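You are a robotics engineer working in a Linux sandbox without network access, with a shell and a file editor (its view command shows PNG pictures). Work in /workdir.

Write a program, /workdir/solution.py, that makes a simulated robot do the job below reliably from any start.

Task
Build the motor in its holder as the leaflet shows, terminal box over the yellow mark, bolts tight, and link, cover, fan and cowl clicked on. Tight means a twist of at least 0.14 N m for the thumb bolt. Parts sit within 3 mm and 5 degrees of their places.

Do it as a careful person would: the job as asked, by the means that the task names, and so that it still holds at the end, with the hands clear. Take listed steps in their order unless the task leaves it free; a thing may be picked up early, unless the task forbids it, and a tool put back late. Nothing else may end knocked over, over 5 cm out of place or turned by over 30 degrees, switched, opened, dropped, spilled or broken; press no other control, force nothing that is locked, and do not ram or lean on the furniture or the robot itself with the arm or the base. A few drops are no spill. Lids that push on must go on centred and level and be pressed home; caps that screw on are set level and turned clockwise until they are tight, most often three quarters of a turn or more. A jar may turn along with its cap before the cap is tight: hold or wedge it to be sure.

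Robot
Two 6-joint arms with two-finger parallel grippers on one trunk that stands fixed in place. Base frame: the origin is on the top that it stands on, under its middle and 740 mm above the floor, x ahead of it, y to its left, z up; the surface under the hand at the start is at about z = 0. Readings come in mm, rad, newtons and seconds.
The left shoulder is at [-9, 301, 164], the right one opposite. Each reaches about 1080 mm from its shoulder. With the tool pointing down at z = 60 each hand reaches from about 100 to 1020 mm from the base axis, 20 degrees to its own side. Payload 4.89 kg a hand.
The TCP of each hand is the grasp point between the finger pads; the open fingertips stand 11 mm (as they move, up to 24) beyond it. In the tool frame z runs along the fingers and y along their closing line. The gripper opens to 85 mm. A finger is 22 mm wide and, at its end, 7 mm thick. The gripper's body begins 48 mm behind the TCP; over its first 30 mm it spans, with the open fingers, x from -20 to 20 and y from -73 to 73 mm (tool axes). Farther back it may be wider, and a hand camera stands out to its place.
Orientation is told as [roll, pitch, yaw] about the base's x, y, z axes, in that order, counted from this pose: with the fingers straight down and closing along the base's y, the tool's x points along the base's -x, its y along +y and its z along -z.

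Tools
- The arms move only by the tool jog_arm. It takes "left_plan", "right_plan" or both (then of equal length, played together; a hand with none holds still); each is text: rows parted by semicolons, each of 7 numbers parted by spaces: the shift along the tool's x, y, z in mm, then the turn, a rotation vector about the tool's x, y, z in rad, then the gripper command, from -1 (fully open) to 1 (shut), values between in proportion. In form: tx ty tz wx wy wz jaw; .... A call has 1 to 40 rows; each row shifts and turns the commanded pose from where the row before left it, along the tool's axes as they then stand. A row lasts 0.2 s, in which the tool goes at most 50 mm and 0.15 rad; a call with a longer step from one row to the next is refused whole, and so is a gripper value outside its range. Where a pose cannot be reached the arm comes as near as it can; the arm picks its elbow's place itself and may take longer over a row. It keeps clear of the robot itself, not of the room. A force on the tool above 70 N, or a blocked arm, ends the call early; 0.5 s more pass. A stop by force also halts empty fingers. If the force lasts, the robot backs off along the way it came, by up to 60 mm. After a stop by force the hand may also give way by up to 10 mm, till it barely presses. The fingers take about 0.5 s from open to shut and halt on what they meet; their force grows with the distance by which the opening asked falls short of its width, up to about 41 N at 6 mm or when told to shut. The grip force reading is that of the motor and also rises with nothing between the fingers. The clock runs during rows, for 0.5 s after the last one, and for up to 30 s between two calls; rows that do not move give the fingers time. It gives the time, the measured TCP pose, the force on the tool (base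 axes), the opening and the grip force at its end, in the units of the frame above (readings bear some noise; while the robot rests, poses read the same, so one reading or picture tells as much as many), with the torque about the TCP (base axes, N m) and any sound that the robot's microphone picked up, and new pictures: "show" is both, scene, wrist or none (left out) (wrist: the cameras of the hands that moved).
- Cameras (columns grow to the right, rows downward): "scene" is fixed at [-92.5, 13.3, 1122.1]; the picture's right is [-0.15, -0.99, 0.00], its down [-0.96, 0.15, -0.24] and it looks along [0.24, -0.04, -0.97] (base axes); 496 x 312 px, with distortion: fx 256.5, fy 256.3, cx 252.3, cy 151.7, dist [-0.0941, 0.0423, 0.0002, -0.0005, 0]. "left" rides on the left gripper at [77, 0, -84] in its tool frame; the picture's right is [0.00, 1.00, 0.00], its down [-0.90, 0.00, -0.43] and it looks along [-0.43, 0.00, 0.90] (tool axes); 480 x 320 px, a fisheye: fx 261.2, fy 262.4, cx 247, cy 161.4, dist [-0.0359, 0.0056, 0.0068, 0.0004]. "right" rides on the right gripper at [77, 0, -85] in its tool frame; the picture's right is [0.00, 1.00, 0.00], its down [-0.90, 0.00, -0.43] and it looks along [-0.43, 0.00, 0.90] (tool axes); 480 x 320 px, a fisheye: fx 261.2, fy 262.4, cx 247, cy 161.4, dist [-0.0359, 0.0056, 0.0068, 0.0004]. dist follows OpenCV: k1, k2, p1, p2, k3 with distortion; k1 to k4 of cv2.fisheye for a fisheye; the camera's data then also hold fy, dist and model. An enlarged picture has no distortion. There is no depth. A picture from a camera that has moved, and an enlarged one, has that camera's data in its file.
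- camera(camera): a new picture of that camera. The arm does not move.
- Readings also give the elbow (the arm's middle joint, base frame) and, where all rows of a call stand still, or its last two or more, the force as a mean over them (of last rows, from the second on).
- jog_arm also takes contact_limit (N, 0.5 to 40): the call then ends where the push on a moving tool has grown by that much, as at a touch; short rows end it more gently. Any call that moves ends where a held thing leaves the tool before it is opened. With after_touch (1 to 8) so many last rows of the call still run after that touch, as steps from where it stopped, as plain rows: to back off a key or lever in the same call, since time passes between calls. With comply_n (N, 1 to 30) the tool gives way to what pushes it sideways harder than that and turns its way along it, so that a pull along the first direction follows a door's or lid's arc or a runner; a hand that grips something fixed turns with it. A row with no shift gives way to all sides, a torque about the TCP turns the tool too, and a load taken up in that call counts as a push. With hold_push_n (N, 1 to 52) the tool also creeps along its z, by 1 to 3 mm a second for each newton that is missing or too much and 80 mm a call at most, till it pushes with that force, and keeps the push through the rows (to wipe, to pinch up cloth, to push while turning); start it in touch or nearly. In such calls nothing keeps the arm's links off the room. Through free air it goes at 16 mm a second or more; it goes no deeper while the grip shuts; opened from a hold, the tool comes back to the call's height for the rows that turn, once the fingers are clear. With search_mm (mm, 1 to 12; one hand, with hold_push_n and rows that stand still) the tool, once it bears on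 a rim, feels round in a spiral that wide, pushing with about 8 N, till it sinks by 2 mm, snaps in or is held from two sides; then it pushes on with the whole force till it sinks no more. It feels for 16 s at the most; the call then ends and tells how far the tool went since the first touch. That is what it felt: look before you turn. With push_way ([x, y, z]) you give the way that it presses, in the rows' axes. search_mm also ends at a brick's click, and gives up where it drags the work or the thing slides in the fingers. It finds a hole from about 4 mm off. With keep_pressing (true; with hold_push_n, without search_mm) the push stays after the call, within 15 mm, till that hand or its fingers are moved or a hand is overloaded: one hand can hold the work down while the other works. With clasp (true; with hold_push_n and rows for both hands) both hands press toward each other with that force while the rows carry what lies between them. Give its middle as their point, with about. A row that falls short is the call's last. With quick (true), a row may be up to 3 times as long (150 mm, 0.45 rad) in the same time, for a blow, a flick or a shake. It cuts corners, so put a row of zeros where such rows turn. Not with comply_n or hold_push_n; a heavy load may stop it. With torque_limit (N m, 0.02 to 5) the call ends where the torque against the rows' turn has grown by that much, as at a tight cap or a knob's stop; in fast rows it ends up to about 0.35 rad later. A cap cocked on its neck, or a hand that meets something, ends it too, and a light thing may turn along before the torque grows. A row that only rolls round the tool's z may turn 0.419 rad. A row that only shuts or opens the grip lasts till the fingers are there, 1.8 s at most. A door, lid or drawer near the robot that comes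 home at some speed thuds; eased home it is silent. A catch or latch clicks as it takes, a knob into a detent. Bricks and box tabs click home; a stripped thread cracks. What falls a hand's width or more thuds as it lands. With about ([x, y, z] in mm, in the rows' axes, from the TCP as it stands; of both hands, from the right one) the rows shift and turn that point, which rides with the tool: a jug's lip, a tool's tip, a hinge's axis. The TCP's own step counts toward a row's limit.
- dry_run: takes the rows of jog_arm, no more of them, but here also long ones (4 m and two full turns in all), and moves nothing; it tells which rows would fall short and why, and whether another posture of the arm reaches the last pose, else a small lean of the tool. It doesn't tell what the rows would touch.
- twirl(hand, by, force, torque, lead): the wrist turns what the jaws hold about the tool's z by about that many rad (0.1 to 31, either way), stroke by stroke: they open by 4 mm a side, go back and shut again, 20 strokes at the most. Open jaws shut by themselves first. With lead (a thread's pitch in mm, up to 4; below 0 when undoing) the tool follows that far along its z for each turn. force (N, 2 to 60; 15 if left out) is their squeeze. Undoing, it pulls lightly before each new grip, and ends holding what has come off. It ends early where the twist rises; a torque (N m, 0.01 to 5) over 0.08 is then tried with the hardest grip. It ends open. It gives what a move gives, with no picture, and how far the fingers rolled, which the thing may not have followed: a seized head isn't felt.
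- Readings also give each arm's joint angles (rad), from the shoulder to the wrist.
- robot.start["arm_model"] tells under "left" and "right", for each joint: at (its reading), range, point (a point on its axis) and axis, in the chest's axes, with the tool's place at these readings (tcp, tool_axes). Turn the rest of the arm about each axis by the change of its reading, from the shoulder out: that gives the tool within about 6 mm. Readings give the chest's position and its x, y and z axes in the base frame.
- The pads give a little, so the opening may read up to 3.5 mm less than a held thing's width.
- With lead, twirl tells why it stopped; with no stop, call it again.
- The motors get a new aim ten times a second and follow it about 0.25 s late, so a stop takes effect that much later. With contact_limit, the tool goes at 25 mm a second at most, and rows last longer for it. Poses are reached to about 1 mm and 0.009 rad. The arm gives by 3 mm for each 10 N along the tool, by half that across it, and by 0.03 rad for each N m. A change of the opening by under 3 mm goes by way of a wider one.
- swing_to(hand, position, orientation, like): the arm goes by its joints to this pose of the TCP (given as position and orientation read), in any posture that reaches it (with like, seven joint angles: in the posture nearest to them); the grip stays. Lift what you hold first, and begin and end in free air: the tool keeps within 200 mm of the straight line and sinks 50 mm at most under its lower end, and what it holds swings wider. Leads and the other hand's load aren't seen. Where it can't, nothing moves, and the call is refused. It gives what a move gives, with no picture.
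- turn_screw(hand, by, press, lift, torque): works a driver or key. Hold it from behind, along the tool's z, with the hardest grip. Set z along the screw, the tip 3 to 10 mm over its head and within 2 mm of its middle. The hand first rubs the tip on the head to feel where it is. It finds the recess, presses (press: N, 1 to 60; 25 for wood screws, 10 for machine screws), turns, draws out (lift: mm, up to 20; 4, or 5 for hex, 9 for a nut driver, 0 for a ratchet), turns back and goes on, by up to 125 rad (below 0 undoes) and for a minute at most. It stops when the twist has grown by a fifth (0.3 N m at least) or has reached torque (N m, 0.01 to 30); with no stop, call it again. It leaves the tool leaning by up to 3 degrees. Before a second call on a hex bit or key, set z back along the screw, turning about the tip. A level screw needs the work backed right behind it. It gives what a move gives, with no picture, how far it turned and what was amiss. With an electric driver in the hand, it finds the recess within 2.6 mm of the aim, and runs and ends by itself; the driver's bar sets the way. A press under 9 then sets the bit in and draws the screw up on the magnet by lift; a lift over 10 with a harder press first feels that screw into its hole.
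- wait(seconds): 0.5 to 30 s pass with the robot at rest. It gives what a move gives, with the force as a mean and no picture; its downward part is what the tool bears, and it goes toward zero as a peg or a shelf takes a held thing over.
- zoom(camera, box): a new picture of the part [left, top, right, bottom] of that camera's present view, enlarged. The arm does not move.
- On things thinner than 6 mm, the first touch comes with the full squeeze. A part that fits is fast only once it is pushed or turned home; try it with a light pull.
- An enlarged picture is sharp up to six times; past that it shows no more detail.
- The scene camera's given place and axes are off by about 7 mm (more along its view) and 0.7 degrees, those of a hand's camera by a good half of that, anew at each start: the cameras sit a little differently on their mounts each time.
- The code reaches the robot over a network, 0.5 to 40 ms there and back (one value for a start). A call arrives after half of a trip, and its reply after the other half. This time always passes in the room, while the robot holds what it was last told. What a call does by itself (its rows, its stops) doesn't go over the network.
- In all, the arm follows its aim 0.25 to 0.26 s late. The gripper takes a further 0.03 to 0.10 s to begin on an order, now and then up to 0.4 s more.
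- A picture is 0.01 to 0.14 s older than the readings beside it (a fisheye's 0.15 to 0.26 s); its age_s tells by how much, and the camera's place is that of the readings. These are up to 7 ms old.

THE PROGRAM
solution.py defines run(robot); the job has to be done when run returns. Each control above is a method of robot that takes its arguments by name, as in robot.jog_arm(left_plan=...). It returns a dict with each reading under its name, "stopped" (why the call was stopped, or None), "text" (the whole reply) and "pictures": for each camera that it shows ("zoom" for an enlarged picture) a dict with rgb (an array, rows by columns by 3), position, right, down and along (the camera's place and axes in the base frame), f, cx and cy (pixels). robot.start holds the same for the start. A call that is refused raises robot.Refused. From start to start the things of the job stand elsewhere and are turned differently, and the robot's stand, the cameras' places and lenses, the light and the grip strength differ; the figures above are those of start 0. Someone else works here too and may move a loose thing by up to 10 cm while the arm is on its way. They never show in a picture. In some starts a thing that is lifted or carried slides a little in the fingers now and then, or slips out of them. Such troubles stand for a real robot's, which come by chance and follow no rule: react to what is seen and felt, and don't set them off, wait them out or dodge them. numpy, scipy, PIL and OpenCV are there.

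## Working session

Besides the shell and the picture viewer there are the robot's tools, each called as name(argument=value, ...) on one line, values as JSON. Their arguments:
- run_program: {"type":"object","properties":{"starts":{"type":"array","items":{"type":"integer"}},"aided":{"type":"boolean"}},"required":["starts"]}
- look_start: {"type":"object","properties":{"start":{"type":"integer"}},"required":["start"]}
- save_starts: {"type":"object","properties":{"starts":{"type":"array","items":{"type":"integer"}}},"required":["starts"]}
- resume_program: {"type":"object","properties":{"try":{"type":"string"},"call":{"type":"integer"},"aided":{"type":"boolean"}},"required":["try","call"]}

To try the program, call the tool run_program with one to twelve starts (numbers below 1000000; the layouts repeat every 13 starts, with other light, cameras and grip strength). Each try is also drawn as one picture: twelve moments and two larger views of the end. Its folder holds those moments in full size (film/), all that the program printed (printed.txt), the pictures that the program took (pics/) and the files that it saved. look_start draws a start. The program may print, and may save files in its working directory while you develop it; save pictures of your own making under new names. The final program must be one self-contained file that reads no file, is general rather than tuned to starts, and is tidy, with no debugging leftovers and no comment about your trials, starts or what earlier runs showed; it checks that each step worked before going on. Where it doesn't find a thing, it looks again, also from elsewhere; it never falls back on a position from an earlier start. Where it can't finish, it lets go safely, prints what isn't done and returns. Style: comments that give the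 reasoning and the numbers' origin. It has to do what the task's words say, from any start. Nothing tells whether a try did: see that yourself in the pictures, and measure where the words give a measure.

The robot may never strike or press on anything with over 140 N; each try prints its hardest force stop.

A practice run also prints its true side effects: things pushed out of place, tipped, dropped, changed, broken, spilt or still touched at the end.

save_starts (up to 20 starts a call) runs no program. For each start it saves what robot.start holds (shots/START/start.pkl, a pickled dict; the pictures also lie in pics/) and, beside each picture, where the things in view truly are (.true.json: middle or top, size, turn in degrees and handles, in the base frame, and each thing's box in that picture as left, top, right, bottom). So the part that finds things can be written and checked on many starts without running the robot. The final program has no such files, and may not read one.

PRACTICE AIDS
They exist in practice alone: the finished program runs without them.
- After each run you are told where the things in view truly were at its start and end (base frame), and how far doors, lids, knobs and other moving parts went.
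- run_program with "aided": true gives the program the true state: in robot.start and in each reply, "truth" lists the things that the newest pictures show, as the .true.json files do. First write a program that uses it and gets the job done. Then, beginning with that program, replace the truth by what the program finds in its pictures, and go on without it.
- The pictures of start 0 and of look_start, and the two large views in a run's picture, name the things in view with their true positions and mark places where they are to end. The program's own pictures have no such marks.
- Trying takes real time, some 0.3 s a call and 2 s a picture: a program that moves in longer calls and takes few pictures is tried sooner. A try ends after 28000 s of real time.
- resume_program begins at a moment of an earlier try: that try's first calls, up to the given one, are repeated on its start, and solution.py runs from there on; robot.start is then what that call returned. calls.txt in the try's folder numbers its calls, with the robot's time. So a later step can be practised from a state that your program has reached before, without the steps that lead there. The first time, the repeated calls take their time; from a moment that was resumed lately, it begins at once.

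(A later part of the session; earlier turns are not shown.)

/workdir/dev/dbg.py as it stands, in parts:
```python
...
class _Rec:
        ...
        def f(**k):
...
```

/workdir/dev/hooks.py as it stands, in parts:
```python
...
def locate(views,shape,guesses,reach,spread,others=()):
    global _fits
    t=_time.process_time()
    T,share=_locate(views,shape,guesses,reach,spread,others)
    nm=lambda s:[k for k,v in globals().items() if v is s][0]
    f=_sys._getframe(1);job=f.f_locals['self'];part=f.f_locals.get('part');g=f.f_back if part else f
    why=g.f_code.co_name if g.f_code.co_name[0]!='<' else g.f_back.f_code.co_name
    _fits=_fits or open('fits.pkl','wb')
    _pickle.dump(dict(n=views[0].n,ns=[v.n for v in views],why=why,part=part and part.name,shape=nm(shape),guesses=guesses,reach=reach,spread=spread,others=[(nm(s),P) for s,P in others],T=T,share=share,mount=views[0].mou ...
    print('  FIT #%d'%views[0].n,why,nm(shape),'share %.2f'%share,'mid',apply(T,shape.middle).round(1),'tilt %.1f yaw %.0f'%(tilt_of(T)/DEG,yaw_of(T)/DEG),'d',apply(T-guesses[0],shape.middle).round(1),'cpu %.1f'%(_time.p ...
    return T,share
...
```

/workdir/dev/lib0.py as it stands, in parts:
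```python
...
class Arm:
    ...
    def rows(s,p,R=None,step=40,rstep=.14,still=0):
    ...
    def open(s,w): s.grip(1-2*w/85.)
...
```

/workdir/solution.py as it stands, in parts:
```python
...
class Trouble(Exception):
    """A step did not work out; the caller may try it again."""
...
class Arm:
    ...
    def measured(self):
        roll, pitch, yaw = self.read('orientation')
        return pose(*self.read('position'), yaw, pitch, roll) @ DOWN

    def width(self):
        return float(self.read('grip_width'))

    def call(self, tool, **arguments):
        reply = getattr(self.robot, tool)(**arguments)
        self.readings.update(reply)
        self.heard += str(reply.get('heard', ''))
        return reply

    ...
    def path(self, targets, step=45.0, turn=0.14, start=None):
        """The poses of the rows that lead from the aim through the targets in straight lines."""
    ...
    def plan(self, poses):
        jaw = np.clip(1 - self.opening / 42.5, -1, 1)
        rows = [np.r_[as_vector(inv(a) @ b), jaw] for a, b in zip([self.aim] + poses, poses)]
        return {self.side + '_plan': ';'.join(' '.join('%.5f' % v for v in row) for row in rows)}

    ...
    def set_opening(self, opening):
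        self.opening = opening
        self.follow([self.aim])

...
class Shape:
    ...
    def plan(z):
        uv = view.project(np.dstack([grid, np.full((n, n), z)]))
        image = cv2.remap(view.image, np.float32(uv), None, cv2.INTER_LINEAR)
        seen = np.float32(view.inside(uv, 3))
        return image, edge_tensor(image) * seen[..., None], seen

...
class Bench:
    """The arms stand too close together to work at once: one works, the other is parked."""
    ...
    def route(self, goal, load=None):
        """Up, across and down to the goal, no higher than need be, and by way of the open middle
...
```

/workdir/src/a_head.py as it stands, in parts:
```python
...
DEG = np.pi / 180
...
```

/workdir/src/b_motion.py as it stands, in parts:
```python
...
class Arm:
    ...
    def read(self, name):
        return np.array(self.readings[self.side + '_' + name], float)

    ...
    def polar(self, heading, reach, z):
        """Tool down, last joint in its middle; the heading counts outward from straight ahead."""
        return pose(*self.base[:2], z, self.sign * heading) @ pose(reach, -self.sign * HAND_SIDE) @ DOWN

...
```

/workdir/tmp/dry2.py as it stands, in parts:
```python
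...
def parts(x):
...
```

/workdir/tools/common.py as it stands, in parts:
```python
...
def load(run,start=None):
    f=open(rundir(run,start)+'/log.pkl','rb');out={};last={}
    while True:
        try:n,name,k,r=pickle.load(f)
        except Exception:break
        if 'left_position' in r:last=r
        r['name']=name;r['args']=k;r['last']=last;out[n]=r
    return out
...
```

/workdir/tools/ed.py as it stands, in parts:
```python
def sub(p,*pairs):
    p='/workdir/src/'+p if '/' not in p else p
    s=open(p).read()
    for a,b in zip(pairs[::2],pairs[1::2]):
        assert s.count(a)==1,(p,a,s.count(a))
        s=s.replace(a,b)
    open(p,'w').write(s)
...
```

```bash
cd /workdir && sed -n 1,260p src/f_job.py
```

```text
# ---------------------------------------------------------------------------
# The job
# ---------------------------------------------------------------------------

# One way to handle a part. grip: the tool's pose in the part's frame; target: where the part is
# put; drop: how far above the target it is let go.
Handling = collections.namedtuple('Handling', 'arm turn width grip target drop')


def tip_corners(width):
    """The corners of the fingertips in the tool frame, opened to go round this width."""
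    return [[x, y * (width / 2 + 12), tip_reach(width)] for x in (-11, 11) for y in (-1, 1)]


class Job(Bench):

    def __init__(self, robot):
        super().__init__(robot)
        self.held = None        # the pose of the part in the hand, in the tool frame
        self.tight = False

    def seat(self, part):
        """Where the part has to go: its ideal seat, moved along with its host where they meet."""
        ideal = self.holder @ part.seat
        if part.host is None:
            return ideal
        mouth = part.host.play @ raised(ideal, part.entry)
        return pose(*mouth[:2, 3], ideal[2, 3], yaw_of(mouth))

    def off_seat(self, part, T):
        """How far the part at T is from its seat: sideways, upward, and its turn from the nearest
        of the ways round that look alike."""
        seat, period = self.seat(part), part.shape.period * DEG
        offset = apply(T - seat, part.shape.middle)
        return norm(offset[:2]), offset[2], period and wrap(yaw_of(T) - yaw_of(seat), period)

    def in_seat(self, part, T):
        """True if it is in or over its seat, however well."""
        aside, high, _ = self.off_seat(part, T)
        return aside < 4 and high > -3

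    def is_home(self, part, T):
        """Within the task's 3 mm and 5 degrees by a margin; the bolts need the ears within 2 degrees."""
        aside, high, turn = self.off_seat(part, T)
        return aside < 2.5 and abs(high) < 1.5 and tilt_of(T) < 2.5 * DEG and abs(turn) < 1.7 * DEG

    # Choosing a grip

    def awkwardness(self, arm, part, T, width):
        """A cost for having the open hand at T, and for the way down to it."""
        hand, around = hand_balls(width + 12), self.around(arm)
        clearance = min(arm.clearance(raised(T, dz), hand, around) for dz in (0, 50, 100))
        if clearance < -5:
            return np.inf
        room = min(self.room(arm.outer_balls(raised(T, dz), hand), part) for dz in (0, 50))
        if room < -2:
            return np.inf
        return max(35 - clearance, 0) ** 2 / 8 + 4 * max(15 - room, 0) + 1000 * (room < 1)

    def handlings(self, part, place, targets, leans=(0, 12, -12, 24, -24, 45, -45)):
        """The ways to bring the part from a place to one of the targets, each with a cost."""
        costs, ways = {}, []

        def cost_at(arm, T, width):
            key = arm, width, fingerprint(T)
            if key not in costs:
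                costs[key] = self.awkwardness(arm, part, T, width)
            return costs[key]

        widths = (part.under if part.overturned() else part.grips).widths
        for lean, arm, (turn, width) in itertools.product(leans, self.arms, widths.items()):
            cost = 5 * abs(lean) + 25 * (arm is not self.arm) + 30 * part.tried.count((arm, turn))
            pick = place @ part.grip(turn, lean)
            if any(way[0] < cost - 120 for way in ways) or abs(pick[2, 1]) > 0.3 or pick[2, 2] > -0.6:
                continue
            pick = raised(pick, max(1.5 - apply(pick, tip_corners(width))[:, 2].min(), 0))      # clear of the table
            grip, cost = inv(place) @ pick, cost + cost_at(arm, pick, width)
            drop = max(part.drop + part.grips.tips - apply(grip, tip_corners(width))[:, 2].min(), 0)
            for target in targets if cost < np.inf else ():
                to_put = cost_at(arm, raised(target, drop + 5) @ grip, width)
                if to_put < 1000 and apply(target @ grip, tip_corners(width))[:, 2].min() > 0:
                    turning = np.abs(np.diff([arm.coordinates(T)[3] for T in (arm.aim, pick, target @ grip)]))
                    ways.append((cost + to_put + turning.sum(), Handling(arm, turn, width, grip, target, drop)))
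        return ways

    def free_spots(self, part):
        """The roomiest place of the table on either side of the holder, each at eight yaws."""
        robot = np.vstack([self.around(arm) for arm in self.arms])

        def roominess(T):
            point = np.array([[*T[:2, 3], 10, 0]])
            return min(self.room(point, part, 70), gap(point, robot) - 50)

        spots = [max((self.holder @ pose(side * x, y) for x in range(110, 260, 20) for y in range(60, -140, -20)),
                     key=roominess) for side in (-1, 1)]
        return [T @ pose(yaw=yaw * DEG) for T in spots for yaw in range(0, 360, 45)]

    def detours(self, part):
        """Handlings that stand the part on a free spot. If it lies, also those that lay it there
        with room for a hand to lean by 45 degrees, as it must to stand the part up."""
        spots = self.free_spots(part)
        ways = self.handlings(part, part.place, spots if part.shape.height < 50 else [])
        if tilt_of(part.place) > 60 * DEG:
            rest = part.shape.resting(pose(*-part.place[:3, 3]) @ part.place)
            next_ways = [way for T in spots for way in self.handlings(part, T @ rest, [T @ rest], (45, -45))]
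            targets = [way.target for _, way in sorted(next_ways, key=lambda way: way[0])[:6]]
            ways += [(cost + 100, way) for cost, way in self.handlings(part, part.place, targets, (90, -90))]
        return [(cost + 150, way) for cost, way in ways]

    def options(self, part):
        """The handlings, the best first. A part that is hard to get at, or lies so that no grip suits
        its seat, takes a detour. An overturned one has only to be picked up."""
        seat, spins = self.seat(part), range(0, 360, part.shape.period or 30)
        targets = [part.place] if part.overturned() else [seat @ pose(yaw=spin * DEG) for spin in spins]
        ways = self.handlings(part, part.place, targets)
        yield from (way for cost, way in sorted(ways, key=lambda way: way[0]) if cost < 200)
        if not part.overturned():
            ways += self.detours(part)
        yield from (way for _, way in sorted(ways, key=lambda way: way[0]))

    def can_reach(self, part, T, way):
        self.take(way.arm)
        way.arm.opening = way.width + 12
        try:
            return way.arm.can_go(self.route(self.above(part, T, way)) + [T @ way.grip])
        except Trouble:
            return False

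    def choose(self, part):
        """The best handling that dry_run agrees to."""
        barred = set()
        for way in self.options(part):
            ends = {(way.arm, fingerprint(T @ way.grip)): T for T in (part.place, way.target)}
            if barred.isdisjoint(ends):
                barred.update(key for key, T in ends.items() if not self.can_reach(part, T, way))
            if barred.isdisjoint(ends):
                part.tried.append((way.arm, way.turn))
                return way
        raise Trouble('neither hand can get at it')

    def above(self, part, T, way):
        """The tool over the part at T, with a good view of it past the fingers."""
        tool = at_height(T @ way.grip, max(part.shape.top(T) + 45, 72))
        while self.room(moved_balls(tool, hand_balls(way.width + 12))) < 14:
            tool = raised(tool, 10)
        return tool

    # Seeing a part

    def look_at(self, part, T, reach):
        shape = part.shape
        return self.look(apply(T, [0, 0, 0.65 * shape.height]), max(shape.radius, 0.45 * shape.height) + reach + 4)

    def match(self, views, part, guesses, reach, shift, lift, tilt=0.0, turn=0.0):
        """The part's pose in close pictures, and the share of its edges met: 0.5 to 0.95 for a true
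        match, under 0.2 where there is nothing. The last four arguments tell how far the pose may
        change in each way."""
        upright_and_round = not part.shape.period and tilt_of(guesses[0]) < 20 * DEG
        spread = [shift, shift, lift, tilt, tilt, 0 if upright_and_round else turn]
        return locate(views, part.shape, guesses, reach, spread, self.things(part))

    def inspect(self, part, lead):
        """The part's pose near the lead, however it lies and on whatever, or None. One picture
        cannot tell that, so it is looked at from four sides."""
        shape, at = part.shape, apply(lead, part.shape.middle)
        self.take(max(self.arms, key=lambda arm: len(self.stands(arm, at)) * (1.6 if arm is self.arm else 1)))
        views = self.look_round(at, max(shape.radius, shape.height / 2) + 50)
        found = self.sightings(part, [(view, at) for view in views[::2]], 100, True)
        fits = [self.match(views, part, shape.turnings(T, 8), 15, 10, 10, 0.2, 0.2)
                for T in [lead] + [T for _, T in found if self.unclaimed(part, T)][:6]]
        fits = [(T, share) for T, share in fits
                if shape.painted(views, T) > 0.25 and (self.unclaimed(part, T) or self.in_seat(part, T))]
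        return max(fits + [(None, 0.45)], key=lambda fit: fit[1])[0]

    def search(self, part):
        """Follow the leads to a part; if there are none, look over the whole table for some.
        That does not show a part that has fallen onto the motor, so its seat is the last lead."""
        if not part.leads:
            self.survey()
            if part.shape in self.disturbed:
                part.leads.append(self.seat(part))
        while part.leads:
            part.place = None
            part.place = self.inspect(part, part.leads.pop(0))
            if part.place is not None:
                part.leads = []
        if part.place is None:
            raise Trouble('it was not found')

    def lose(self, part, *leads):
        part.place, part.leads = None, list(leads)
        self.disturbed.add(part.shape)

    def sight_loose(self, part):
        """Find out exactly where the part is, from just above it."""
        view = self.look_at(part, part.place, 14)
        guesses = part.shape.turnings(part.place, 6) if tilt_of(part.place) < 3 * DEG else [part.place]
        T, share = self.match([view], part, guesses, 14, 10, 0, turn=0.2)
        if share < 0.4:
            self.lose(part)
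            raise Trouble('it is not where it was seen')
        part.place = T

    def sight_slid(self, part, held, before):
        """The part's pose in the tool frame now, given a picture of it held as it was picked up.
        Both pictures get the same fit, so its errors cancel. Mostly a part slides up or down, or
        rolls between the pads. One camera tells other moves less well, so they have to fit better."""
        now, width = self.look_at(part, self.arm.measured() @ held, 8), self.arm.width()
        pads = now.tool @ pose(z=tip_reach(width) - 8)
        turns = range(-6, 7, 3) if part.shape.period and width > 50 else [0]

        def fit(shift, pitches, handicap):
            freedom = shift, 4, 0.03 * any(pitches), 0.08 * any(turns)
            T, first = self.match([before], part, [before.tool @ held], 1, *freedom)
            unmoved = now.tool @ inv(before.tool) @ T
            guesses = [raised(pads @ pose(pitch=pitch * DEG) @ inv(pads) @ unmoved, dz) @ pose(yaw=turn * DEG)
                       for pitch in pitches for turn in turns for dz in range(-10, 7, 2)]
            T, share = self.match([now], part, guesses, 1 + 2 * shift, *freedom)
            return first - share + handicap, inv(now.tool) @ T @ inv(unmoved) @ now.tool @ held

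        answers = [fit(0.3, [0], 0), (0.45, held)]
        if answers[0][0] > 0.2:     # light and background alone cost up to 0.15 of the share
            answers.append(fit(width / 20, range(-9, 10, 3), 0.17))
        return min(answers, key=lambda answer: answer[0])[1]

    def sight_fitted(self, part):
        """True if the part that was let go in its seat shows there. One picture tells height poorly,
        so that is taken as it was felt. Only a ring, which was dropped, is checked for it: its four
        circles tell it to 0.5 mm."""
        view = self.look_at(part, part.place, 8)
        if part.drop:
            T, share = self.match([view], part, [raised(part.place, dz) for dz in (0, 3, 6, 10)], 6, 3, 3, 0.1)
        else:
            T, share = self.match([view], part, part.shape.turnings(part.place, 3), 3, 2, 0, 0.02, 0.03)
        home = share > 0.5 and self.is_home(part, T)
        if home:
            part.place = T
        return home

    # Handling a part

    def check_hold(self, way):
        if not self.arm.holds(way.width):
            raise Trouble('it is not in the fingers (%.1f mm)' % self.arm.width())

    def pick(self, part, way):
        """Grip the part and lift it off its pin or out of its hole. Gives a picture of it as gripped."""
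        arm, T = self.arm, part.place @ way.grip
        self.held = inv(way.grip)
        arm.settle(at_height(T, part.shape.top(part.place) + 30))
        if arm.lower(T[2, 3], step=3) and arm.aim[2, 3] > T[2, 3] + 4:
            raise Trouble('the fingers met something')
        arm.set_opening(0)
        self.check_hold(way)
        # The fingers centre the part and turn it square; along their faces it stays where it was.
        self.held[[0, 2], 3] = (inv(arm.measured()) @ part.place)[[0, 2], 3]
        view = self.look_at(part, part.place, 8)
        arm.move(raised(arm.aim, 40), step=12)
        self.check_hold(way)
        return view
```

```bash
cd /workdir && sed -n 260,520p src/f_job.py
```

```text
        return view

    def insert(self, part, way, picture):
        """Bring the held part to its seat. It is in when it has clicked or, if it has no catch,
        when it has sunk far enough and not beside its hole."""
        arm, picked, force = self.arm, self.held, 18 if part.click else 8       # the catches take at 6 to 12 N

        def is_in():
            aside, high, _ = self.off_seat(part, arm.measured() @ self.held)
            return 'snap' in arm.heard if part.click else aside < 4 and high < way.drop + 2.5

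        arm.heard = ''
        for _ in range(3):
            self.travel(raised(way.target, part.entry + 18) @ inv(self.held), (part, self.held))
            self.check_hold(way)
            self.held = self.sight_slid(part, picked, picture)
            home = way.target @ inv(self.held)
            arm.settle(raised(home, part.entry + 4))
            arm.lower(home[2, 3] - 4)
            self.check_hold(way)
            arm.press(force)
            if not is_in():
                arm.feel_in(force + 2)
            if is_in():
                return
            arm.move(at_height(arm.aim, home[2, 3] + part.entry + 18), step=6)
        raise Jam('it would not go in')

    def hand_over(self, part, way):
        """Right an overturned part: this hand swings inward until it points up, over the middle of
        the table, and the other takes the part from above. Gives the handling that sets it down."""
        giver, taker, held = self.arm, self.other(self.arm), self.held
        meeting, aside = giver.polar(-56 * DEG, 420, 480), taker.polar(25 * DEG, 300, 580)
        swing = [meeting @ pose(pitch=angle * DEG) for angle in range(0, 205, 6)]
        swing = swing[:np.argmin([tilt_of(T @ held) for T in swing]) + 1]
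        # The hands grip across each other; their 22 mm wide fingers pass only on a wider part.
        width = part.grips.widths.get((way.turn + 90) % 360, way.width)
        tips = part.grips.tips if way.width > 23 else part.under.tips + 1
        grips = [pose(0, 0, tips + tip_reach(width), (way.turn + turn) * DEG) @ DOWN for turn in (-90, 90)]
        grip = min(grips, key=lambda grip: abs(taker.posture(swing[-1] @ held @ grip)['twist']))
        self.travel(meeting, (part, held))
        taker.opening = width + 14
        taker.move(*taker.parking_way()[::-1], aside)
        try:
            if giver.follow(swing + swing[-1:]):
                raise Trouble('the hand could not turn it over')
            T = giver.measured() @ held @ grip
            taker.move(at_height(T, aside[2, 3]))
            taker.settle(raised(T, 25))
            taker.lower(T[2, 3], step=3)
            taker.set_opening(0)
            if not taker.holds(width):
                taker.set_opening(width + 14)
                raise Trouble('the other hand missed it')
            giver.set_opening(way.width + 14)
        finally:
            taker.move(at_height(taker.aim, aside[2, 3]), aside, step=30)
            giver.follow(swing[np.argmax([T[:3, 2] @ giver.aim[:3, 2] for T in swing])::-1])
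            self.arm, idle = (giver, taker) if taker.opening else (taker, giver)
            idle.opening = 85
            idle.move(*idle.parking_way())
        self.held = inv(grip)
        target = min(self.free_spots(part), key=lambda T: self.awkwardness(taker, part, T @ grip, width))
        return Handling(taker, None, width, grip, target, 0)

    def set_down(self, part, place):
        arm, T = self.arm, place @ inv(self.held)
        self.travel(raised(T, 50), (part, self.held))
        arm.settle(raised(T, 36))
        arm.lower(T[2, 3] - 4)
        part.place = place

    def let_go(self, width):
        """Open a little, and rise until there is room to open wide."""
        arm, swept = self.arm, np.vstack([hand_balls(opening) for opening in range(10, 86, 15)])
        arm.set_opening(width + 10)
        T = raised(arm.aim, 30)
        while self.room(moved_balls(T, swept)) < 14:
            T = raised(T, 5)
        arm.move(T, step=20)
        arm.set_opening(85)

    def carry(self, part, way):
        """Pick the part up and put it where the handling says. If that fails while it is held, it
        is put back. If it fell, it will be looked for where it was picked and under the hand."""
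        origin = part.place
        try:
            picture = self.pick(part, way)
            if part.overturned():
                way = self.hand_over(part, way)
                origin = way.target
            if self.in_seat(part, way.target):
                self.insert(part, way, picture)
                part.place = way.target
            else:
                self.set_down(part, way.target)
        except Trouble:
            below = self.arm.aim @ self.held
            below = way.target if self.in_seat(part, below) else at_height(below, 0)
            self.lose(part, *[below][:int(norm((below - origin)[:2, 3]) > 50)], origin)
            if self.arm.holds(way.width):
                self.set_down(part, origin)
                part.leads = [origin]
            raise
        finally:
            self.let_go(way.width)

    def tamp(self, part):
        """Press a ring down with the fingertips, on both sides of the shaft. True if they get down
        to where its top should be, and no farther."""
        arm = self.arm
        arm.opening = 13
        T = pose(*apply(part.place, [0, 0, part.shape.height + tip_reach(13)]), yaw_of(arm.aim @ DOWN)) @ DOWN
        arm.settle(at_height(T, arm.aim[2, 3] + 10))
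        arm.lower(T[2, 3] - 4)
        arm.press(10)
        high = (arm.aim - T)[2, 3]
        self.let_go(3)
        return -3 < high < 1

    def attempt(self, part):
        """One go at a part. True once it is fitted."""
        if part.place is None or part.leads:
            self.search(part)
        if self.is_home(part, part.place) and not part.click:
            return True
        if part.drop and self.in_seat(part, part.place):        # a ring there needs only tamping
            part.place = self.seat(part)
        else:
            way, expected = self.choose(part), part.place
            self.travel(self.above(part, part.place, way))
            self.sight_loose(part)
            if norm(as_vector(inv(expected) @ part.place)[3:]) > 15 * DEG:
                return False        # it lies otherwise than the grip was chosen for
            self.carry(part, way)
            if not self.in_seat(part, part.place):
                return False
        if not (self.sight_fitted(part) or part.click or part.drop and self.tamp(part)):
            self.lose(part, part.place)
            raise Trouble('it does not sit right')
        return True

    # The bolts

    def over_bolt(self, bolt):
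        """Bring the open fingers round the bolt's head, in the middle of the widest turn that the
        hand has room for there, and give that turn. Their tips stay over the rear shield's rim."""
        arm, hand, around = self.arm, hand_balls(30), self.around(self.arm)
        x, y, top = apply(bolt.place, [0, 0, BOLT.height])
        poses = [pose(x, y, top - 7 + tip_reach(20), yaw * DEG) @ DOWN for yaw in range(0, 360, 10)]
        poses.sort(key=lambda T: arm.coordinates(T)[3])
        runs = itertools.groupby(poses, key=lambda T: arm.clearance(T, hand, around) > 15)
        free = max((list(run) for clear, run in runs if clear), key=len, default=[])
        if len(free) < 12:
            raise Trouble('the %s hand has no room to turn it' % arm.side)
        T = free[len(free) // 2]
        arm.opening = 32
        self.travel(raised(T, 30))
        arm.settle(raised(T, 12))
        if arm.lower(T[2, 3], step=3) and arm.aim[2, 3] > T[2, 3] + 2:
            raise Trouble('the fingers met something')
        return (len(free) - 2) * 10 * DEG

    def run_down(self, bolt):
        """Give the bolt 3.5 of its 4 turns (1 mm each) in long strokes with a light grip."""
        arm, total = self.arm, 3.5 * 2 * np.pi
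        strokes = int(np.ceil(total / self.over_bolt(bolt)))
        sweep = total / strokes

        def roll(angle, sink=0.0, **options):
            n = int(np.ceil(abs(angle) / 0.4))
            return arm.follow([arm.aim @ pose(0, 0, sink * i / n, angle * i / n) for i in range(1, n + 1)], **options)

        for stroke in range(strokes):
            roll(-sweep if stroke else -sweep / 2)
            arm.set_opening(15.5)
            stop = roll(sweep, sweep / (2 * np.pi), torque_limit=0.2)
            arm.set_opening(29)
            if stop:
                break
        self.let_go(20)
        bolt.place = raised(bolt.place, -3.5)

    def tighten(self, bolt):
        """Turn the bolt until it takes 0.2 N m: the 0.14 asked for, and twice the reading's noise
        on top. Gives how far it still turned."""
        arm = self.arm
        self.over_bolt(bolt)
        reply = arm.call('twirl', hand=arm.side, by=9, force=15, torque=0.2, lead=1.0)
        arm.aim = arm.measured()
        self.let_go(20)
        if 'torque asked for' not in (reply['stopped'] or ''):
            raise Trouble('the %s is not tight yet' % bolt.name)
        return float(reply['fingers rolled'])

    def fasten(self, bolts):
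        """One bolt done up alone levers the rear shield out of its seat, so both are run down first.
        Then they are tightened in turn until one of them no longer gives."""
        for bolt in reversed(bolts):
            self.run_down(bolt)
        other_is_tight = False
        for bolt in bolts * 5:
            try:
                self.tight = abs(self.tighten(bolt)) < 0.3 and other_is_tight
                other_is_tight = True
            except Trouble as trouble:
                print(trouble)
                other_is_tight = False
            if self.tight:
                return
        raise Trouble('the bolts do not get tight')

    # The whole of it

    def advance(self, part):
        """Have a go at a part. If it jams on the part fitted just before, that one is checked anew."""
        part.goes += 1
        if part.goes > 10:
            raise Trouble('the %s could not be fitted' % part.name)
        try:
            if self.attempt(part):
                spin = yaw_of(part.place) - yaw_of(self.seat(part)) - self.off_seat(part, part.place)[2]
                part.play = part.place @ inv(self.holder @ part.seat @ pose(yaw=spin))
                print('%s: fitted' % part.name)
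        except (Trouble, self.robot.Refused) as trouble:
            print('%s: %s' % (part.name, trouble))
            if isinstance(trouble, Jam) and part.host is self.parts[self.parts.index(part) - 1]:
                part.host.play = None
                self.lose(part.host, part.host.place)

    def build(self):
        bolts = [p for p in self.parts if p.shape is BOLT]
        while loose := [p for p in self.parts if p.play is None]:
            if not self.tight and bolts[-1] not in loose:
                self.fasten(bolts)
                print('bolts: tight')
            self.advance(loose[0])

    def stand_clear(self):
        if self.arm:
            self.arm.follow(self.arm.path([at_height(self.arm.aim, max(self.arm.aim[2, 3], 300))]))


def run(robot):
    job = Job(robot)
    try:
        job.build()
        print('The motor is built.')
    except (Trouble, robot.Refused) as trouble:
        missing = [p.name for p in job.parts if p.play is None] + ['tightening the bolts'] * (not job.tight)
        print('Stopped: %s. Not done: %s.' % (trouble, ', '.join(missing)))
    job.stand_clear()
```

```bash
cd /workdir && cat tools/mock.py tools/ed.py dev/flip.py dev/quiet.py; cat tools/moves.py; cat tools/show.py; cat tools/common.py
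```

```text
exec(open('/workdir/tools/common.py').read())
HOLD={s:max(out['holder'],key=lambda c:c[0])[1] for s,out,th,_ in pickle.load(open('/workdir/tmp/det.pkl','rb'))}
TH={s:th for s,out,th,_ in pickle.load(open('/workdir/tmp/det.pkl','rb'))}
HOLD[1]=pose(198.25,20.1,0,-1.569);TH[1]=truth0(1)+[dict(name='fan cowl',centre=[183,-325,12],foot_top_z=[0,25],yaw=0)]
class Fake:
    Refused=ValueError
    def __init__(s,l):
        s.start=pickle.load(open(f'/workdir/shots/{l}/start.pkl','rb'));s.rows=0;s.lf=(999,0)
        s.T={a:Arm(s,a,s.start).measured() for a in('left','right')};s.w={'left':85,'right':85};s.wd={}
    def rep(s):
        r=dict(stopped=None,text='',heard='snap')
        for a,T in s.T.items():
            r[a+'_position']=T[:3,3];r[a+'_orientation']=Rotation.from_matrix((T@DOWN)[:3,:3]).as_euler('xyz');r[a+'_grip_width']=s.w[a]
        return r
    def jog_arm(s,**k):
        a='left' if 'left_plan' in k else 'right'
        for row in k[a+'_plan'].split(';'):
            v=np.array(row.split(),float);assert norm(v[:3])<=50 and (norm(v[3:6])<=.15 or norm(v[3:5])<1e-4 and abs(v[5])<.419),v
            s.T[a]=s.T[a]@nudge(v[:6]);s.w[a]=max((1-v[6])*42.5,s.wd.get(a,0));s.rows+=1
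            if s.J.leaflet is not None:
                A=Arm(s,a,s.start);P=A.posture(s.T[a]);s.lf=min(s.lf,(LEAFLET.room(s.J.leaflet,A.outer_balls(s.T[a],hand_balls(s.w[a]))),round(s.T[a][2,3])))
            assert s.T[a][2,2]>0 or abs(Arm(s,a,s.start).posture(s.T[a])['twist'])<172*DEG
        return s.rep()
    def twirl(s,**k):return dict(s.rep(),stopped='the twist at the wrist rose to the torque asked for',**{'fingers rolled':0.1})
    def dry_run(s,**k):
        assert len(list(k.values())[0].split(';'))<=40
        return dict(text='ok')
class MJ(Job):
    def survey(s):
        th=list(TH[s.l]);s.holder=s.W@HOLD[s.l]
        for p in s.parts:
            t=[t for t in th if KIND.get(t['name']) is p.shape][0];th=[u for u in th if u['name']!=t['name'] or norm(np.subtract(u['centre'],t['centre']))>5];p.place=s.W@tpose(t)
            if not p.shape.period:p.place=pose(*p.place[:3,3])
        s.leaflet=([tpose(t)@pose(0,-94,4,roll=55*DEG) for t in truth0(s.l) if t['name']=='leaflet']+[s.holder@pose(-106,178,4,3*DEG,roll=55*DEG)])[0]
        s.infer_racks();assert len(s.racks)==2
        for arm in s.arms:
            s.take(arm)
            for n in (0,1):s.travel(s.station(arm,n))
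            s.log.append(str(len(s.look_round(apply(s.holder,[0,-4,25]),90)))+'/%d'%len(s.stands(arm,apply(s.holder,[0,-4,25]))))
    def look(s,*a):return None
    def sight_loose(s,p):pass
    def sight_slid(s,p,h,b):return h
    def sight_fitted(s,p):return True
    def attempt(s,p):
        if s.holder is None:s.survey()
        if REST and not p.tried:
            r=p.rests(True);k=min(REST,len(r)-1) if REST>0 else -1
            xy=p.place[:2,3] if not p.floor else s.free_spots(p)[0][:2,3] if p.drop else s.racks[BLOCK][:2,3]+[-70,0]
            p.place=pose(*xy,0,np.random.rand()*7)@r[k]
        return Job.attempt(s,p)
    def hand_over(s,p,w):
        s.robot.wd[s.other(s.arm).side]=p.grips.widths.get((w.turn+90)%360,w.width);return Job.hand_over(s,p,w)
    def choose(s,part):
        w=Job.choose(s,part);g=w.grip;s.robot.wd[s.arm.side]=w.width
        s.log.append('%s%s%s%s:%.0f/%.0f'%(part.name.split()[-1][:3],s.arm.side[0].upper(),'' if s.in_seat(part,w.target) else '*','^%.0f'%(tilt_of(g@DOWN)/DEG) if tilt_of(g@DOWN)>.01 else '',s.awkwardness(s.arm,part,part.place@g,w.width),s.awkwardness(s.arm,part,raised(w.target,w.drop+5)@g,w.width)));return w
REST=int(os.environ.get('REST',0))
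if __name__=='__main__':
  for l in map(int,sys.argv[1:]) if sys.argv[1:] else range(13):
    t=time.process_time();R=Fake(l);J=R.J=MJ(R);J.l=l;J.log=[];J.W=np.eye(4)
    import io,contextlib
    o=io.StringIO()
    try:
        with contextlib.redirect_stdout(o):J.build()
    except Trouble as e: J.log.append('TROUBLE '+str(e))
    print(l,'rows',R.rows,'leaf %.0f@%d'%R.lf,'cpu %.0f'%(time.process_time()-t),' '.join(J.log),[x for x in o.getvalue().split('\n') if x and 'fitted' not in x and 'tight' not in x])

def sub(p,*pairs):
    p='/workdir/src/'+p if '/' not in p else p
    s=open(p).read()
    for a,b in zip(pairs[::2],pairs[1::2]):
        assert s.count(a)==1,(p,a,s.count(a))
        s=s.replace(a,b)
    open(p,'w').write(s)
def between(p,a,b,new):
    p='/workdir/src/'+p if '/' not in p else p
    s=open(p).read();i=s.index(a);j=s.index(b,i) if b else len(s)
    open(p,'w').write(s[:i]+new+s[j:])

# dev experiment: turn parts upside down by the hand-over, look at them
_build=Job.build
def build(self):
    self.survey()
    if yaw_of(self.holder)<0: return _build(self)
    which=[3,4]
    for k in which:
        part=self.parts[k]
        up,under=part.grips,part.under
        narrow=min(under.widths.values())<23
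        part.grips=Grips(under.widths if k in(0,2,8) else {t:w for t,w in up.widths.items() if k!=4 or w==24},under.tips+1 if narrow else up.tips)
        ways=sorted(self.handlings(part,part.place,[part.place],(0,)),key=lambda w:w[0]);way=ways[0][1]
        self.take(way.arm);way.arm.opening=way.width+12
        self.travel(self.above(part,part.place,way));self.sight_loose(part)
        held,_=self.pick(part,way)
        F=pose(z=part.shape.height,pitch=np.pi)      # pretend the underside is the top
        part.grips=Grips(under.widths,part.shape.height-under.tips);part.under=Grips(None,part.grips.tips-1)
        try:
            w=self.hand_over(part,way._replace(turn=(-way.turn)%360),held@F)
            self.set_down(part,w.target,inv(w.grip));part.place=w.target@inv(F);self.let_go(w.width)
            vs=self.look_round(apply(part.place,part.shape.middle),part.shape.radius+12)
            _pickle.dump(dict(ns=[v.n for v in vs],T=part.place,mount=self.arm.mount),open('under%d.pkl'%k,'wb'))
            print('flipped',part.name,apply(part.place,part.shape.middle))
        except Trouble as e: print('TROUBLE',part.name,e);self.let_go(way.width)
        part.grips,part.under=up,under
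Job.build=build
def START(job):
    y=job.parts[0].place[:2,3]
    return int(np.argmin([norm(y-p) for p in XY]))
XY=[[78.0, 100.0], [258.0, -54.0], [66.0, 153.0], [7.0, 135.0]]
import sys
_run=run
def run(robot):
    sys.stdout=open("out.txt","w",buffering=1)
    _run(robot)
# moves.py run start name-substring [from to]: print truth whenever it changes
exec(open('/workdir/tools/common.py').read())
L=load(int(sys.argv[1]),int(sys.argv[2]));last=None
a,b=(int(sys.argv[4]),int(sys.argv[5])) if len(sys.argv)>4 else (0,9999)
for n,r in L.items():
    if 'truth' in r and a<=n<=b:
        s=[(t['name'][-7:],[int(c) for c in t['centre']],int(t['yaw']),t['tilt']) for t in r['truth'] if 'centre' in t and any(w in t['name'] for w in sys.argv[3].split(','))]
        if s!=last: print(n,r['name'][:4],str(s).replace(' ','').replace("'",''))
        last=s
# show.py run shape why(or -) max cols scale [mode: fit|true|none] [start]
exec(open('/workdir/tools/common.py').read())
run=int(sys.argv[1]);ims=[];mode=sys.argv[7] if len(sys.argv)>7 else 'fit'
for s in (map(int,sys.argv[8:]) if sys.argv[8:] else starts(run)):
    L=load(run,s)
    for f in fits(run,s):
        if f['shape'] in sys.argv[2].split(',') and (sys.argv[3]=='-' or any(w in f['why'] for w in sys.argv[3].split(','))):
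            v=fview(L,f);t=ftruth(L,f)
            it=[] if mode=='none' else [(globals()[f['shape']],tpose(t) if mode=='true' and t else f['T'])]
            ims.append(label(overlay(v,it,float(sys.argv[6]),[(globals()[a],P) for a,P in f['others']],gain=1.5),'%d #%d %s %.2f'%(s,f['n'],f['why'][6:],f['share'])))
m=int(sys.argv[4])
if len(ims)>m: ims=[ims[i] for i in np.linspace(0,len(ims)-1,m).round().astype(int)]
mont(ims,int(sys.argv[5]))
import pickle,glob,sys,os,json,re,time,collections
import numpy as np, cv2
np.set_printoptions(precision=2,suppress=True,linewidth=200)
for _f in sorted(glob.glob('/workdir/src/*.py')): exec(compile(open(_f).read(),_f,'exec'))
def rundir(run,start=None): return glob.glob('/workdir/runs/%03d_start%s'%(run,'*' if start is None else start))[0]
def starts(run): return sorted(int(d.split('start')[-1]) for d in glob.glob('/workdir/runs/%03d_start*'%run))
def load(run,start=None):
    f=open(rundir(run,start)+'/log.pkl','rb');out={};last={}
    while True:
        try:n,name,k,r=pickle.load(f)
        except Exception:break
        if 'left_position' in r:last=r
        r['name']=name;r['args']=k;r['last']=last;out[n]=r
    return out
def pic(r):
    p=dict(list(r['pictures'].values())[0]);p['rgb']=cv2.imdecode(p['rgb'],1);return p
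def vw(r,mounts=None):
    s=r['args']['camera'];v=View(pic(r),r['last'][s+'_position'],mounts[s] if mounts else MOUNT,r['last'][s+'_grip_width']);v.side=s;return v
def overlay(v,items,sc=2,others=(),gain=1.4):
    im=cv2.resize(np.clip(v.picture['rgb'][...,::-1]*float(gain),0,255).astype(np.uint8),None,fx=sc,fy=sc,interpolation=cv2.INTER_CUBIC if sc>=1 else cv2.INTER_AREA)
    for sh,T in items:
        uv,n,s=sh.drawn(v,T,others)
        for u in uv[s]: cv2.circle(im,tuple(np.round(((u+.5)*sc-.5)*16).astype(int)),int(12*max(sc,1)),(255,0,255),-1,cv2.LINE_AA,4)
    return im
def label(im,t):
    cv2.putText(im,t,(3,14),0,.45,(0,255,255),1);return im
def mont(ims,cols,out='/workdir/tmp/a.png'):
    h=max(i.shape[0] for i in ims);w=max(i.shape[1] for i in ims)
    M=np.zeros(((len(ims)+cols-1)//cols*h,cols*w,3),np.uint8)
    for k,i in enumerate(ims): M[k//cols*h:k//cols*h+i.shape[0],k%cols*w:k%cols*w+i.shape[1]]=i
    cv2.imwrite(out,M)
def truth0(layout):
    th={}
    for f in glob.glob(f'/workdir/shots/{layout%13}/pics/*.true.json'):
        for t in json.load(open(f))['things']: th[(t['name'],tuple(t['centre']))]=t
    return list(th.values())
def tpose(t):
    T=pose(*t['centre'][:2],t['foot_top_z'][0],t['yaw']*DEG)
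    return T@pose(0,12.5) if 'stator' in t['name'] else T
KIND={'drive shield':DRIVE_SHIELD,'ball bearing':BEARING,'small stator':STATOR,'delta link':LINK,'terminal cover':COVER,'rotor':ROTOR,'spacer sleeve':SLEEVE,'rear shield':REAR_SHIELD,'thumb bolt':BOLT,'fan':FAN,'fan cowl':COWL,'drilled block':BLOCK,'holder':HOLDER}
FLOOR={'ball bearing':13,'spacer sleeve':13,'rotor':4,'thumb bolt':4}
def fits(run,start):
    out=[]
    try:f=open(rundir(run,start)+'/fits.pkl','rb')
    except OSError:return out
    while True:
        try:out.append(pickle.load(f))
        except Exception:return out
def fview(L,f):
    r=L[f['n']];return vw(r,{r['args']['camera']:f['mount']})
def ftruth(L,f):
    c=[t for t in L[f['n']].get('truth',[]) if KIND.get(t['name']) is globals()[f['shape']]]
    return min(c,key=lambda t:norm((tpose(t)-f['T'])[:3,3])) if c else None
```

```bash
cd /workdir && export OMP_NUM_THREADS=1 OPENBLAS_NUM_THREADS=1 && python - <<'E'
exec(open('tools/ed.py').read())
sub('f_job.py',"taker.polar(25 * DEG, 300, 580)","taker.polar(-50 * DEG, 250, 580)")
sub('/workdir/dev/hooks.py',"""    f=_sys._getframe(1);job=f.f_locals['self'];part=f.f_locals.get('part');g=f.f_back if part else f
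    why=g.f_code.co_name if g.f_code.co_name[0]!='<' else g.f_back.f_code.co_name
""","""    f=_sys._getframe(1);job=f.f_locals['self'];part=f.f_locals.get('part');g=f.f_back if part else f
    why=g.f_code.co_name if g.f_code.co_name[0]!='<' and g.f_code.co_name!='fit' else g.f_back.f_code.co_name
""")
E
(timeout 500 python tools/mock.py 0 2 6 8 11; REST=-1 timeout 250 python tools/mock.py 11 ) 2>&1 | cut -c1-700
```

```text
0 rows 1750 leaf 78@39 cpu 12 4/10 4/10 shiL:0/14 beaR:23/15 staR:0/0 linR*:55/0 linR:0/29 covR:0/22 rotR:0/37 sleR:20/56 beaR:33/37 shiR:0/24 bolR:0/9 bolR:0/9 fanL:0/21 cowL:0/7 []
2 rows 1742 leaf 87@39 cpu 11 4/10 4/10 shiL:0/14 beaL:47/15 staL:0/0 linR*:86/0 linR:0/29 covR:0/22 rotR:0/37 sleR:20/56 beaR:33/37 shiR^12:3/12 bolR:0/9 bolR:0/9 fanL:0/21 cowL:0/7 []
6 rows 1745 leaf 68@92 cpu 11 4/10 4/10 shiL^12:0/11 beaR:28/15 staR:0/0 linR:0/29 covR*:101/0 covR:0/22 rotR:0/37 sleR:20/56 beaR:33/37 shiR^12:0/12 bolR:0/9 bolR:0/9 fanL:0/21 cowL:0/7 []
8 rows 1649 leaf 72@359 cpu 11 4/10 4/10 shiR:0/14 beaR:23/15 staR:0/0 linR:102/29 covR:0/22 rotR:0/37 sleR:20/56 beaR:33/37 shiR:0/24 bolR:0/9 bolR:0/9 fanR:0/21 cowL:0/7 []
11 rows 1742 leaf 30@39 cpu 10 4/10 4/10 shiL:0/14 beaL:23/15 staL:9/0 linL:33/29 covL:0/22 rotL:1/37 sleL^12:26/53 beaL:73/37 shiR:0/24 bolL:0/9 bolR:0/9 fanR:0/21 cowR:0/7 []
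11 rows 3602 leaf 2@27 cpu 13 4/10 4/10 shiL*^180:0/0 shiR:0/14 beaR:0/15 staR*^180:0/0 staL:0/0 linL*^180:11/11 linR:0/29 covR*^180:0/0 covL:0/22 rotL*^90:82/0 rotR^45:0/30 sleR^45:2/49 beaR:0/31 shiR*^180:0/0 shiL:0/24 bolR*^90:68/0 bolR^45:0/0 bolR*^90:51/0 bolR^45:0/7 fanR*^180:11/4 fanL:0/21 cowR*^180:0/0 cowL:0/7 []
```

```bash
cd /workdir && grep -h -B3 -E 'left the|slip|leaves' runs/02[2-5]_start*/out.txt | cut -c1-230 | head -70
```

```text
   #236 342s jog_a r [29.0, -140.3, 29.6] [0.003, -0.002, 1.64] F [0.11, -0.08, 0.64] T [-0.01, 0.02, -0.01] w 55.8 28.1  
   #237 zoom {'camera': 'right', 'box': [123, 79, 363, 320]}
  FIT sight_held REAR_SHIELD share 0.55 at [  28.95 -139.87   -0.95] d [ 0.01  0.84 -0.95] rot [ 0.18 -0.47  0.11] cpu 0.1
   #238 345s jog_a r [29.1, -140.9, 68.6] [0.002, -0.003, 1.64] F [0.6, -0.4, -0.9] T [-0.01, 0.0, 0.02] w 0.0 23.0  stopped in row 5 (right hand): the held thing left the tool; the commanded pose is now the measured one
   #239 346s jog_a r [29.2, -140.9, 68.5] [0.002, -0.003, 1.64] F [-0.08, 0.1, -0.04] T [-0.03, -0.02, 0.02] w 65.7 0.0  
   #240 347s jog_a r [29.1, -140.6, 104.7] [0.002, -0.003, 1.64] F [-0.1, -0.2, -0.1] T [-0.02, 0.03, 0.0] w 65.7 0.1  
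   #241 348s jog_a r [29.1, -140.6, 104.7] [0.002, -0.003, 1.64] F [0.03, 0.02, -0.02] T [0.0, 0.0, -0.02] w 85.1 0.0  
rear shield: it slipped out of the fingers
--
   #408 zoom {'camera': 'left', 'box': [189, 145, 308, 263]}
  FIT sight_held FAN share 0.62 at [  99.17 -171.07    0.22] d [-0.36 -0.47  0.22] rot [ 0.04 -0.14 -0.  ] cpu 0.1
   #409 644s jog_a l [99.7, -170.5, 75.3] [-0.001, 0.005, -2.093] F [1.0, 0.8, -0.6] T [-0.02, -0.05, 0.0] w 9.5 3.4  
   #410 645s jog_a l [100.6, -172.3, 134.1] [0.002, 0.003, -2.095] F [-0.2, 0.0, -0.6] T [-0.05, 0.04, 0.05] w 0.0 22.4  stopped in row 3 (left hand): the held thing left the tool; the commanded pose is now the measured one
   #411 646s jog_a l [100.9, -171.9, 133.6] [0.002, 0.003, -2.093] F [-0.22, -0.03, -0.06] T [-0.01, -0.03, 0.02] w 24.8 0.1  
   #412 647s jog_a l [102.0, -172.2, 160.6] [0.002, 0.003, -2.095] F [-0.3, 0.6, -0.3] T [-0.05, 0.04, 0.0] w 24.8 0.0  
   #413 648s jog_a l [102.0, -172.2, 160.5] [0.002, 0.003, -2.093] F [0.12, 0.01, -0.23] T [-0.01, 0.03, 0.02] w 84.9 0.1  
fan: it slipped out of the fingers
--
   #44 zoom {'camera': 'left', 'box': [141, 88, 372, 320]}
  FIT sight_held DRIVE_SHIELD share 0.73 at [  5.04 109.38  -0.07] d [-0.01 -1.05 -0.07] rot [-0.29  0.18  0.27] cpu 0.1
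   #45 89s jog_a l [5.0, 110.2, 63.8] [0.002, -0.001, -1.518] F [0.2, 0.3, -0.6] T [-0.01, -0.01, -0.02] w 55.9 36.2  
   #46 90s jog_a l [169.2, 98.2, 101.5] [-0.011, -0.003, -1.564] F [-0.6, -0.7, 0.7] T [-0.01, -0.01, -0.02] w 0.0 28.9  stopped in row 8 (left hand): the held thing left the tool; the commanded pose is now the measured one
   #47 92s jog_a l [168.9, 99.0, 101.6] [-0.009, -0.002, -1.564] F [0.07, -0.04, 0.26] T [0.0, 0.01, -0.02] w 66.3 0.1  
   #48 93s jog_a l [168.9, 99.0, 132.4] [-0.009, -0.002, -1.564] F [-0.2, 0.0, 0.1] T [-0.02, 0.02, 0.03] w 66.3 0.1  
   #49 94s jog_a l [168.9, 98.9, 132.4] [-0.009, -0.002, -1.564] F [0.0, 0.23, -0.04] T [-0.02, 0.0, -0.01] w 85.3 0.1  
drive shield: stopped in row 8 (left hand): the held thing left the tool; the commanded pose is now the measured one
--
   #175 zoom {'camera': 'right', 'box': [192, 155, 295, 259]}
  FIT #175 sight_held LINK share 0.86 mid [260.5 121.7  10. ] tilt 0.0 yaw -135 d [ 0.1 -0.1 -0. ] cpu 0.1
   #176 265s jog_a r [260.2, 121.1, 73.9] [0.004, 0.0, -0.791] F [-0.6, -0.1, 0.0] T [0.0, -0.03, 0.05] w 21.7 37.8  
   #177 267s jog_a r [222.6, 64.8, 141.4] [0.007, 0.003, -0.497] F [0.4, -0.4, 0.9] T [-0.02, 0.04, 0.0] w 0.2 30.8  stopped in row 7 (right hand): the held thing left the tool; the commanded pose is now the measured one
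   #178 268s jog_a r [222.2, 65.0, 141.1] [0.007, 0.002, -0.503] F [-0.07, -0.01, 0.28] T [-0.01, -0.01, -0.01] w 31.7 0.1  
   #179 269s jog_a r [222.6, 65.6, 171.6] [0.007, 0.002, -0.503] F [0.1, -0.6, -0.3] T [-0.01, 0.01, 0.0] w 31.7 0.1  
   #180 270s jog_a r [222.6, 65.6, 171.5] [0.005, 0.003, -0.503] F [-0.15, -0.01, 0.05] T [-0.02, -0.01, -0.03] w 85.3 0.1  
link: stopped in row 7 (right hand): the held thing left the tool; the commanded pose is now the measured one
--
   #109 zoom {'camera': 'right', 'box': [198, 159, 294, 255]}
  FIT #109 sight_held LINK share 0.81 mid [157.6 207.1   9.9] tilt 0.4 yaw -79 d [-0.7 -0.  -0.1] cpu 0.0
   #110 171s jog_a r [157.9, 206.8, 73.7] [-0.003, 0.002, 0.199] F [-0.7, 0.4, -0.9] T [0.03, 0.04, 0.0] w 22.2 42.7  head pan, tilt: [-0.049, 1.124]
   #111 175s jog_a r [155.6, 20.4, 125.2] [-0.004, 0.0, -0.002] F [0.1, 0.5, -0.9] T [0.02, 0.01, -0.01] w 0.0 35.0  head pan, tilt: [-0.049, 1.124] | heard: thud | stopped in row 12 (right hand): the held thing left the tool; the
--
   #45 zoom {'camera': 'left', 'box': [130, 89, 361, 320]}
  FIT #45 sight_held DRIVE_SHIELD share 0.65 mid [  5.4 110.2   9. ] tilt 0.1 yaw -86 d [-0. -0.  0.] cpu 0.1
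   #46 88s jog_a l [5.0, 110.7, 63.9] [0.0, 0.001, -1.508] F [-0.1, -0.1, -0.9] T [0.02, 0.03, -0.01] w 56.0 21.3  
   #47 93s jog_a l [198.1, -32.1, 96.8] [-0.002, -0.003, -1.569] F [0.1, 0.4, 0.1] T [-0.01, 0.03, 0.01] w 0.0 17.0  stopped in row 16 (left hand): the held thing left the tool; the commanded pose is now the measured one
--
   #199 zoom {'camera': 'right', 'box': [190, 155, 293, 259]}
  FIT #199 sight_held BEARING share 0.94 mid [253.  247.4  17. ] tilt 0.4 yaw -0 d [ 0.2 -0.2 -0. ] cpu 0.1
   #200 281s jog_a r [250.4, 246.1, 75.3] [0.0, 0.002, 2.618] F [-0.2, 0.7, 0.8] T [-0.04, -0.01, -0.01] w 25.7 33.1  
   #201 284s jog_a r [194.6, -31.8, 164.2] [-0.006, 0.0, 2.618] F [0.7, -0.3, 0.0] T [-0.01, 0.03, -0.01] w 0.0 25.1  heard: thud | stopped in row 13 (right hand): the held thing left the tool; the commanded pose is now the measur
--
   #68 124s jog_a r [242.6, 341.7, 37.5] [0.005, -0.002, 1.573] F [-0.12, 0.0, 0.29] T [0.01, 0.0, 0.01] w 25.7 28.1  
   #69 zoom {'camera': 'right', 'box': [190, 156, 292, 258]}
  FIT #69 sight_held BEARING share 0.94 mid [242.6 341.9  17.1] tilt 0.8 yaw 0 d [0.1 0.4 0.1] cpu 0.1
   #70 127s jog_a r [243.6, 341.0, 77.5] [0.005, -0.002, 1.573] F [0.2, -0.8, 0.5] T [0.0, -0.01, -0.03] w 0.1 20.8  stopped in row 5 (right hand): the held thing left the tool; the commanded pose is now the measured one
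```

save_starts(starts=[26,29,30,35])

```text
shots/26: start.pkl, pics/000_scene.true.json, pics/000_right.true.json, pics/000_left.true.json
shots/29: start.pkl, pics/000_scene.true.json, pics/000_right.true.json, pics/000_left.true.json
shots/30: start.pkl, pics/000_scene.true.json, pics/000_right.true.json, pics/000_left.true.json
shots/35: start.pkl, pics/000_scene.true.json, pics/000_right.true.json, pics/000_left.true.json
```

```bash
cd /workdir && cat > tools/mkdrop.py <<'E'
# mkdrop.py start:part,part ... -> dev/drop.py
import sys,pickle
tab={}
for a in sys.argv[1:]:
    s,ps=a.split(':');st=pickle.load(open(f'/workdir/shots/{s}/start.pkl','rb'))
    tab[tuple(round(float(c),1) for c in st['pictures']['scene']['position'])]=(int(s),[int(p) for p in ps.split(',')])
print(tab)
open('/workdir/dev/drop.py','w').write('''
# ---- development only: let parts go in mid-air, to practise picking them up again ----
_TAB=%r
_travel=Bench.travel
def _tr(s,goal,load=None):
    if not hasattr(s,'_drops'):
        seed,s._drops=_TAB.get(tuple(round(float(c),1) for c in s.robot.start['pictures']['scene']['position']),(0,[]));s._rng=np.random.default_rng(seed)
    if load and _sys._getframe(1).f_code.co_name=='insert' and s.parts.index(load[0]) in s._drops:
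        s._drops.remove(s.parts.index(load[0]));arm=s.arm
        poses=arm.path(s.route(goal,load),30);k=int(s._rng.integers(1,len(poses)-1))
        print('  TESTDROP',load[0].name,'row',k,'of',len(poses),poses[k][:3,3])
        w=arm.width();rows=list(arm.plan(poses[:k+2]).values())[0].split(';')
        rows[k:]=[r.rsplit(' ',1)[0]+' %%.3f'%%(1-(w+14)/42.5) for r in rows[k:]]
        arm.call('jog_arm',**{arm.side+'_plan':';'.join(rows)});arm.aim=arm.measured();arm.set_opening(0)
        raise Trouble('let go for practice')
    return _travel(s,goal,load)
Bench.travel=_tr
'''%tab)
E
python tools/mkdrop.py 26:0,1,2,3,4 29:5,6,7,8 30:9,10,11,12 35:2,4,6,10,12 && cat src/*.py dev/hooks.py dev/drop.py dev/dbg.py > solution.py && python -c "import solution"
```

```text
{(-240.2, -1198.0, 963.7): (26, [0, 1, 2, 3, 4]), (-93.9, -20.1, 1102.0): (29, [5, 6, 7, 8]), (-300.3, -56.2, 1451.6): (30, [9, 10, 11, 12]), (-77.9, -96.5, 1154.5): (35, [2, 4, 6, 10, 12])}
```

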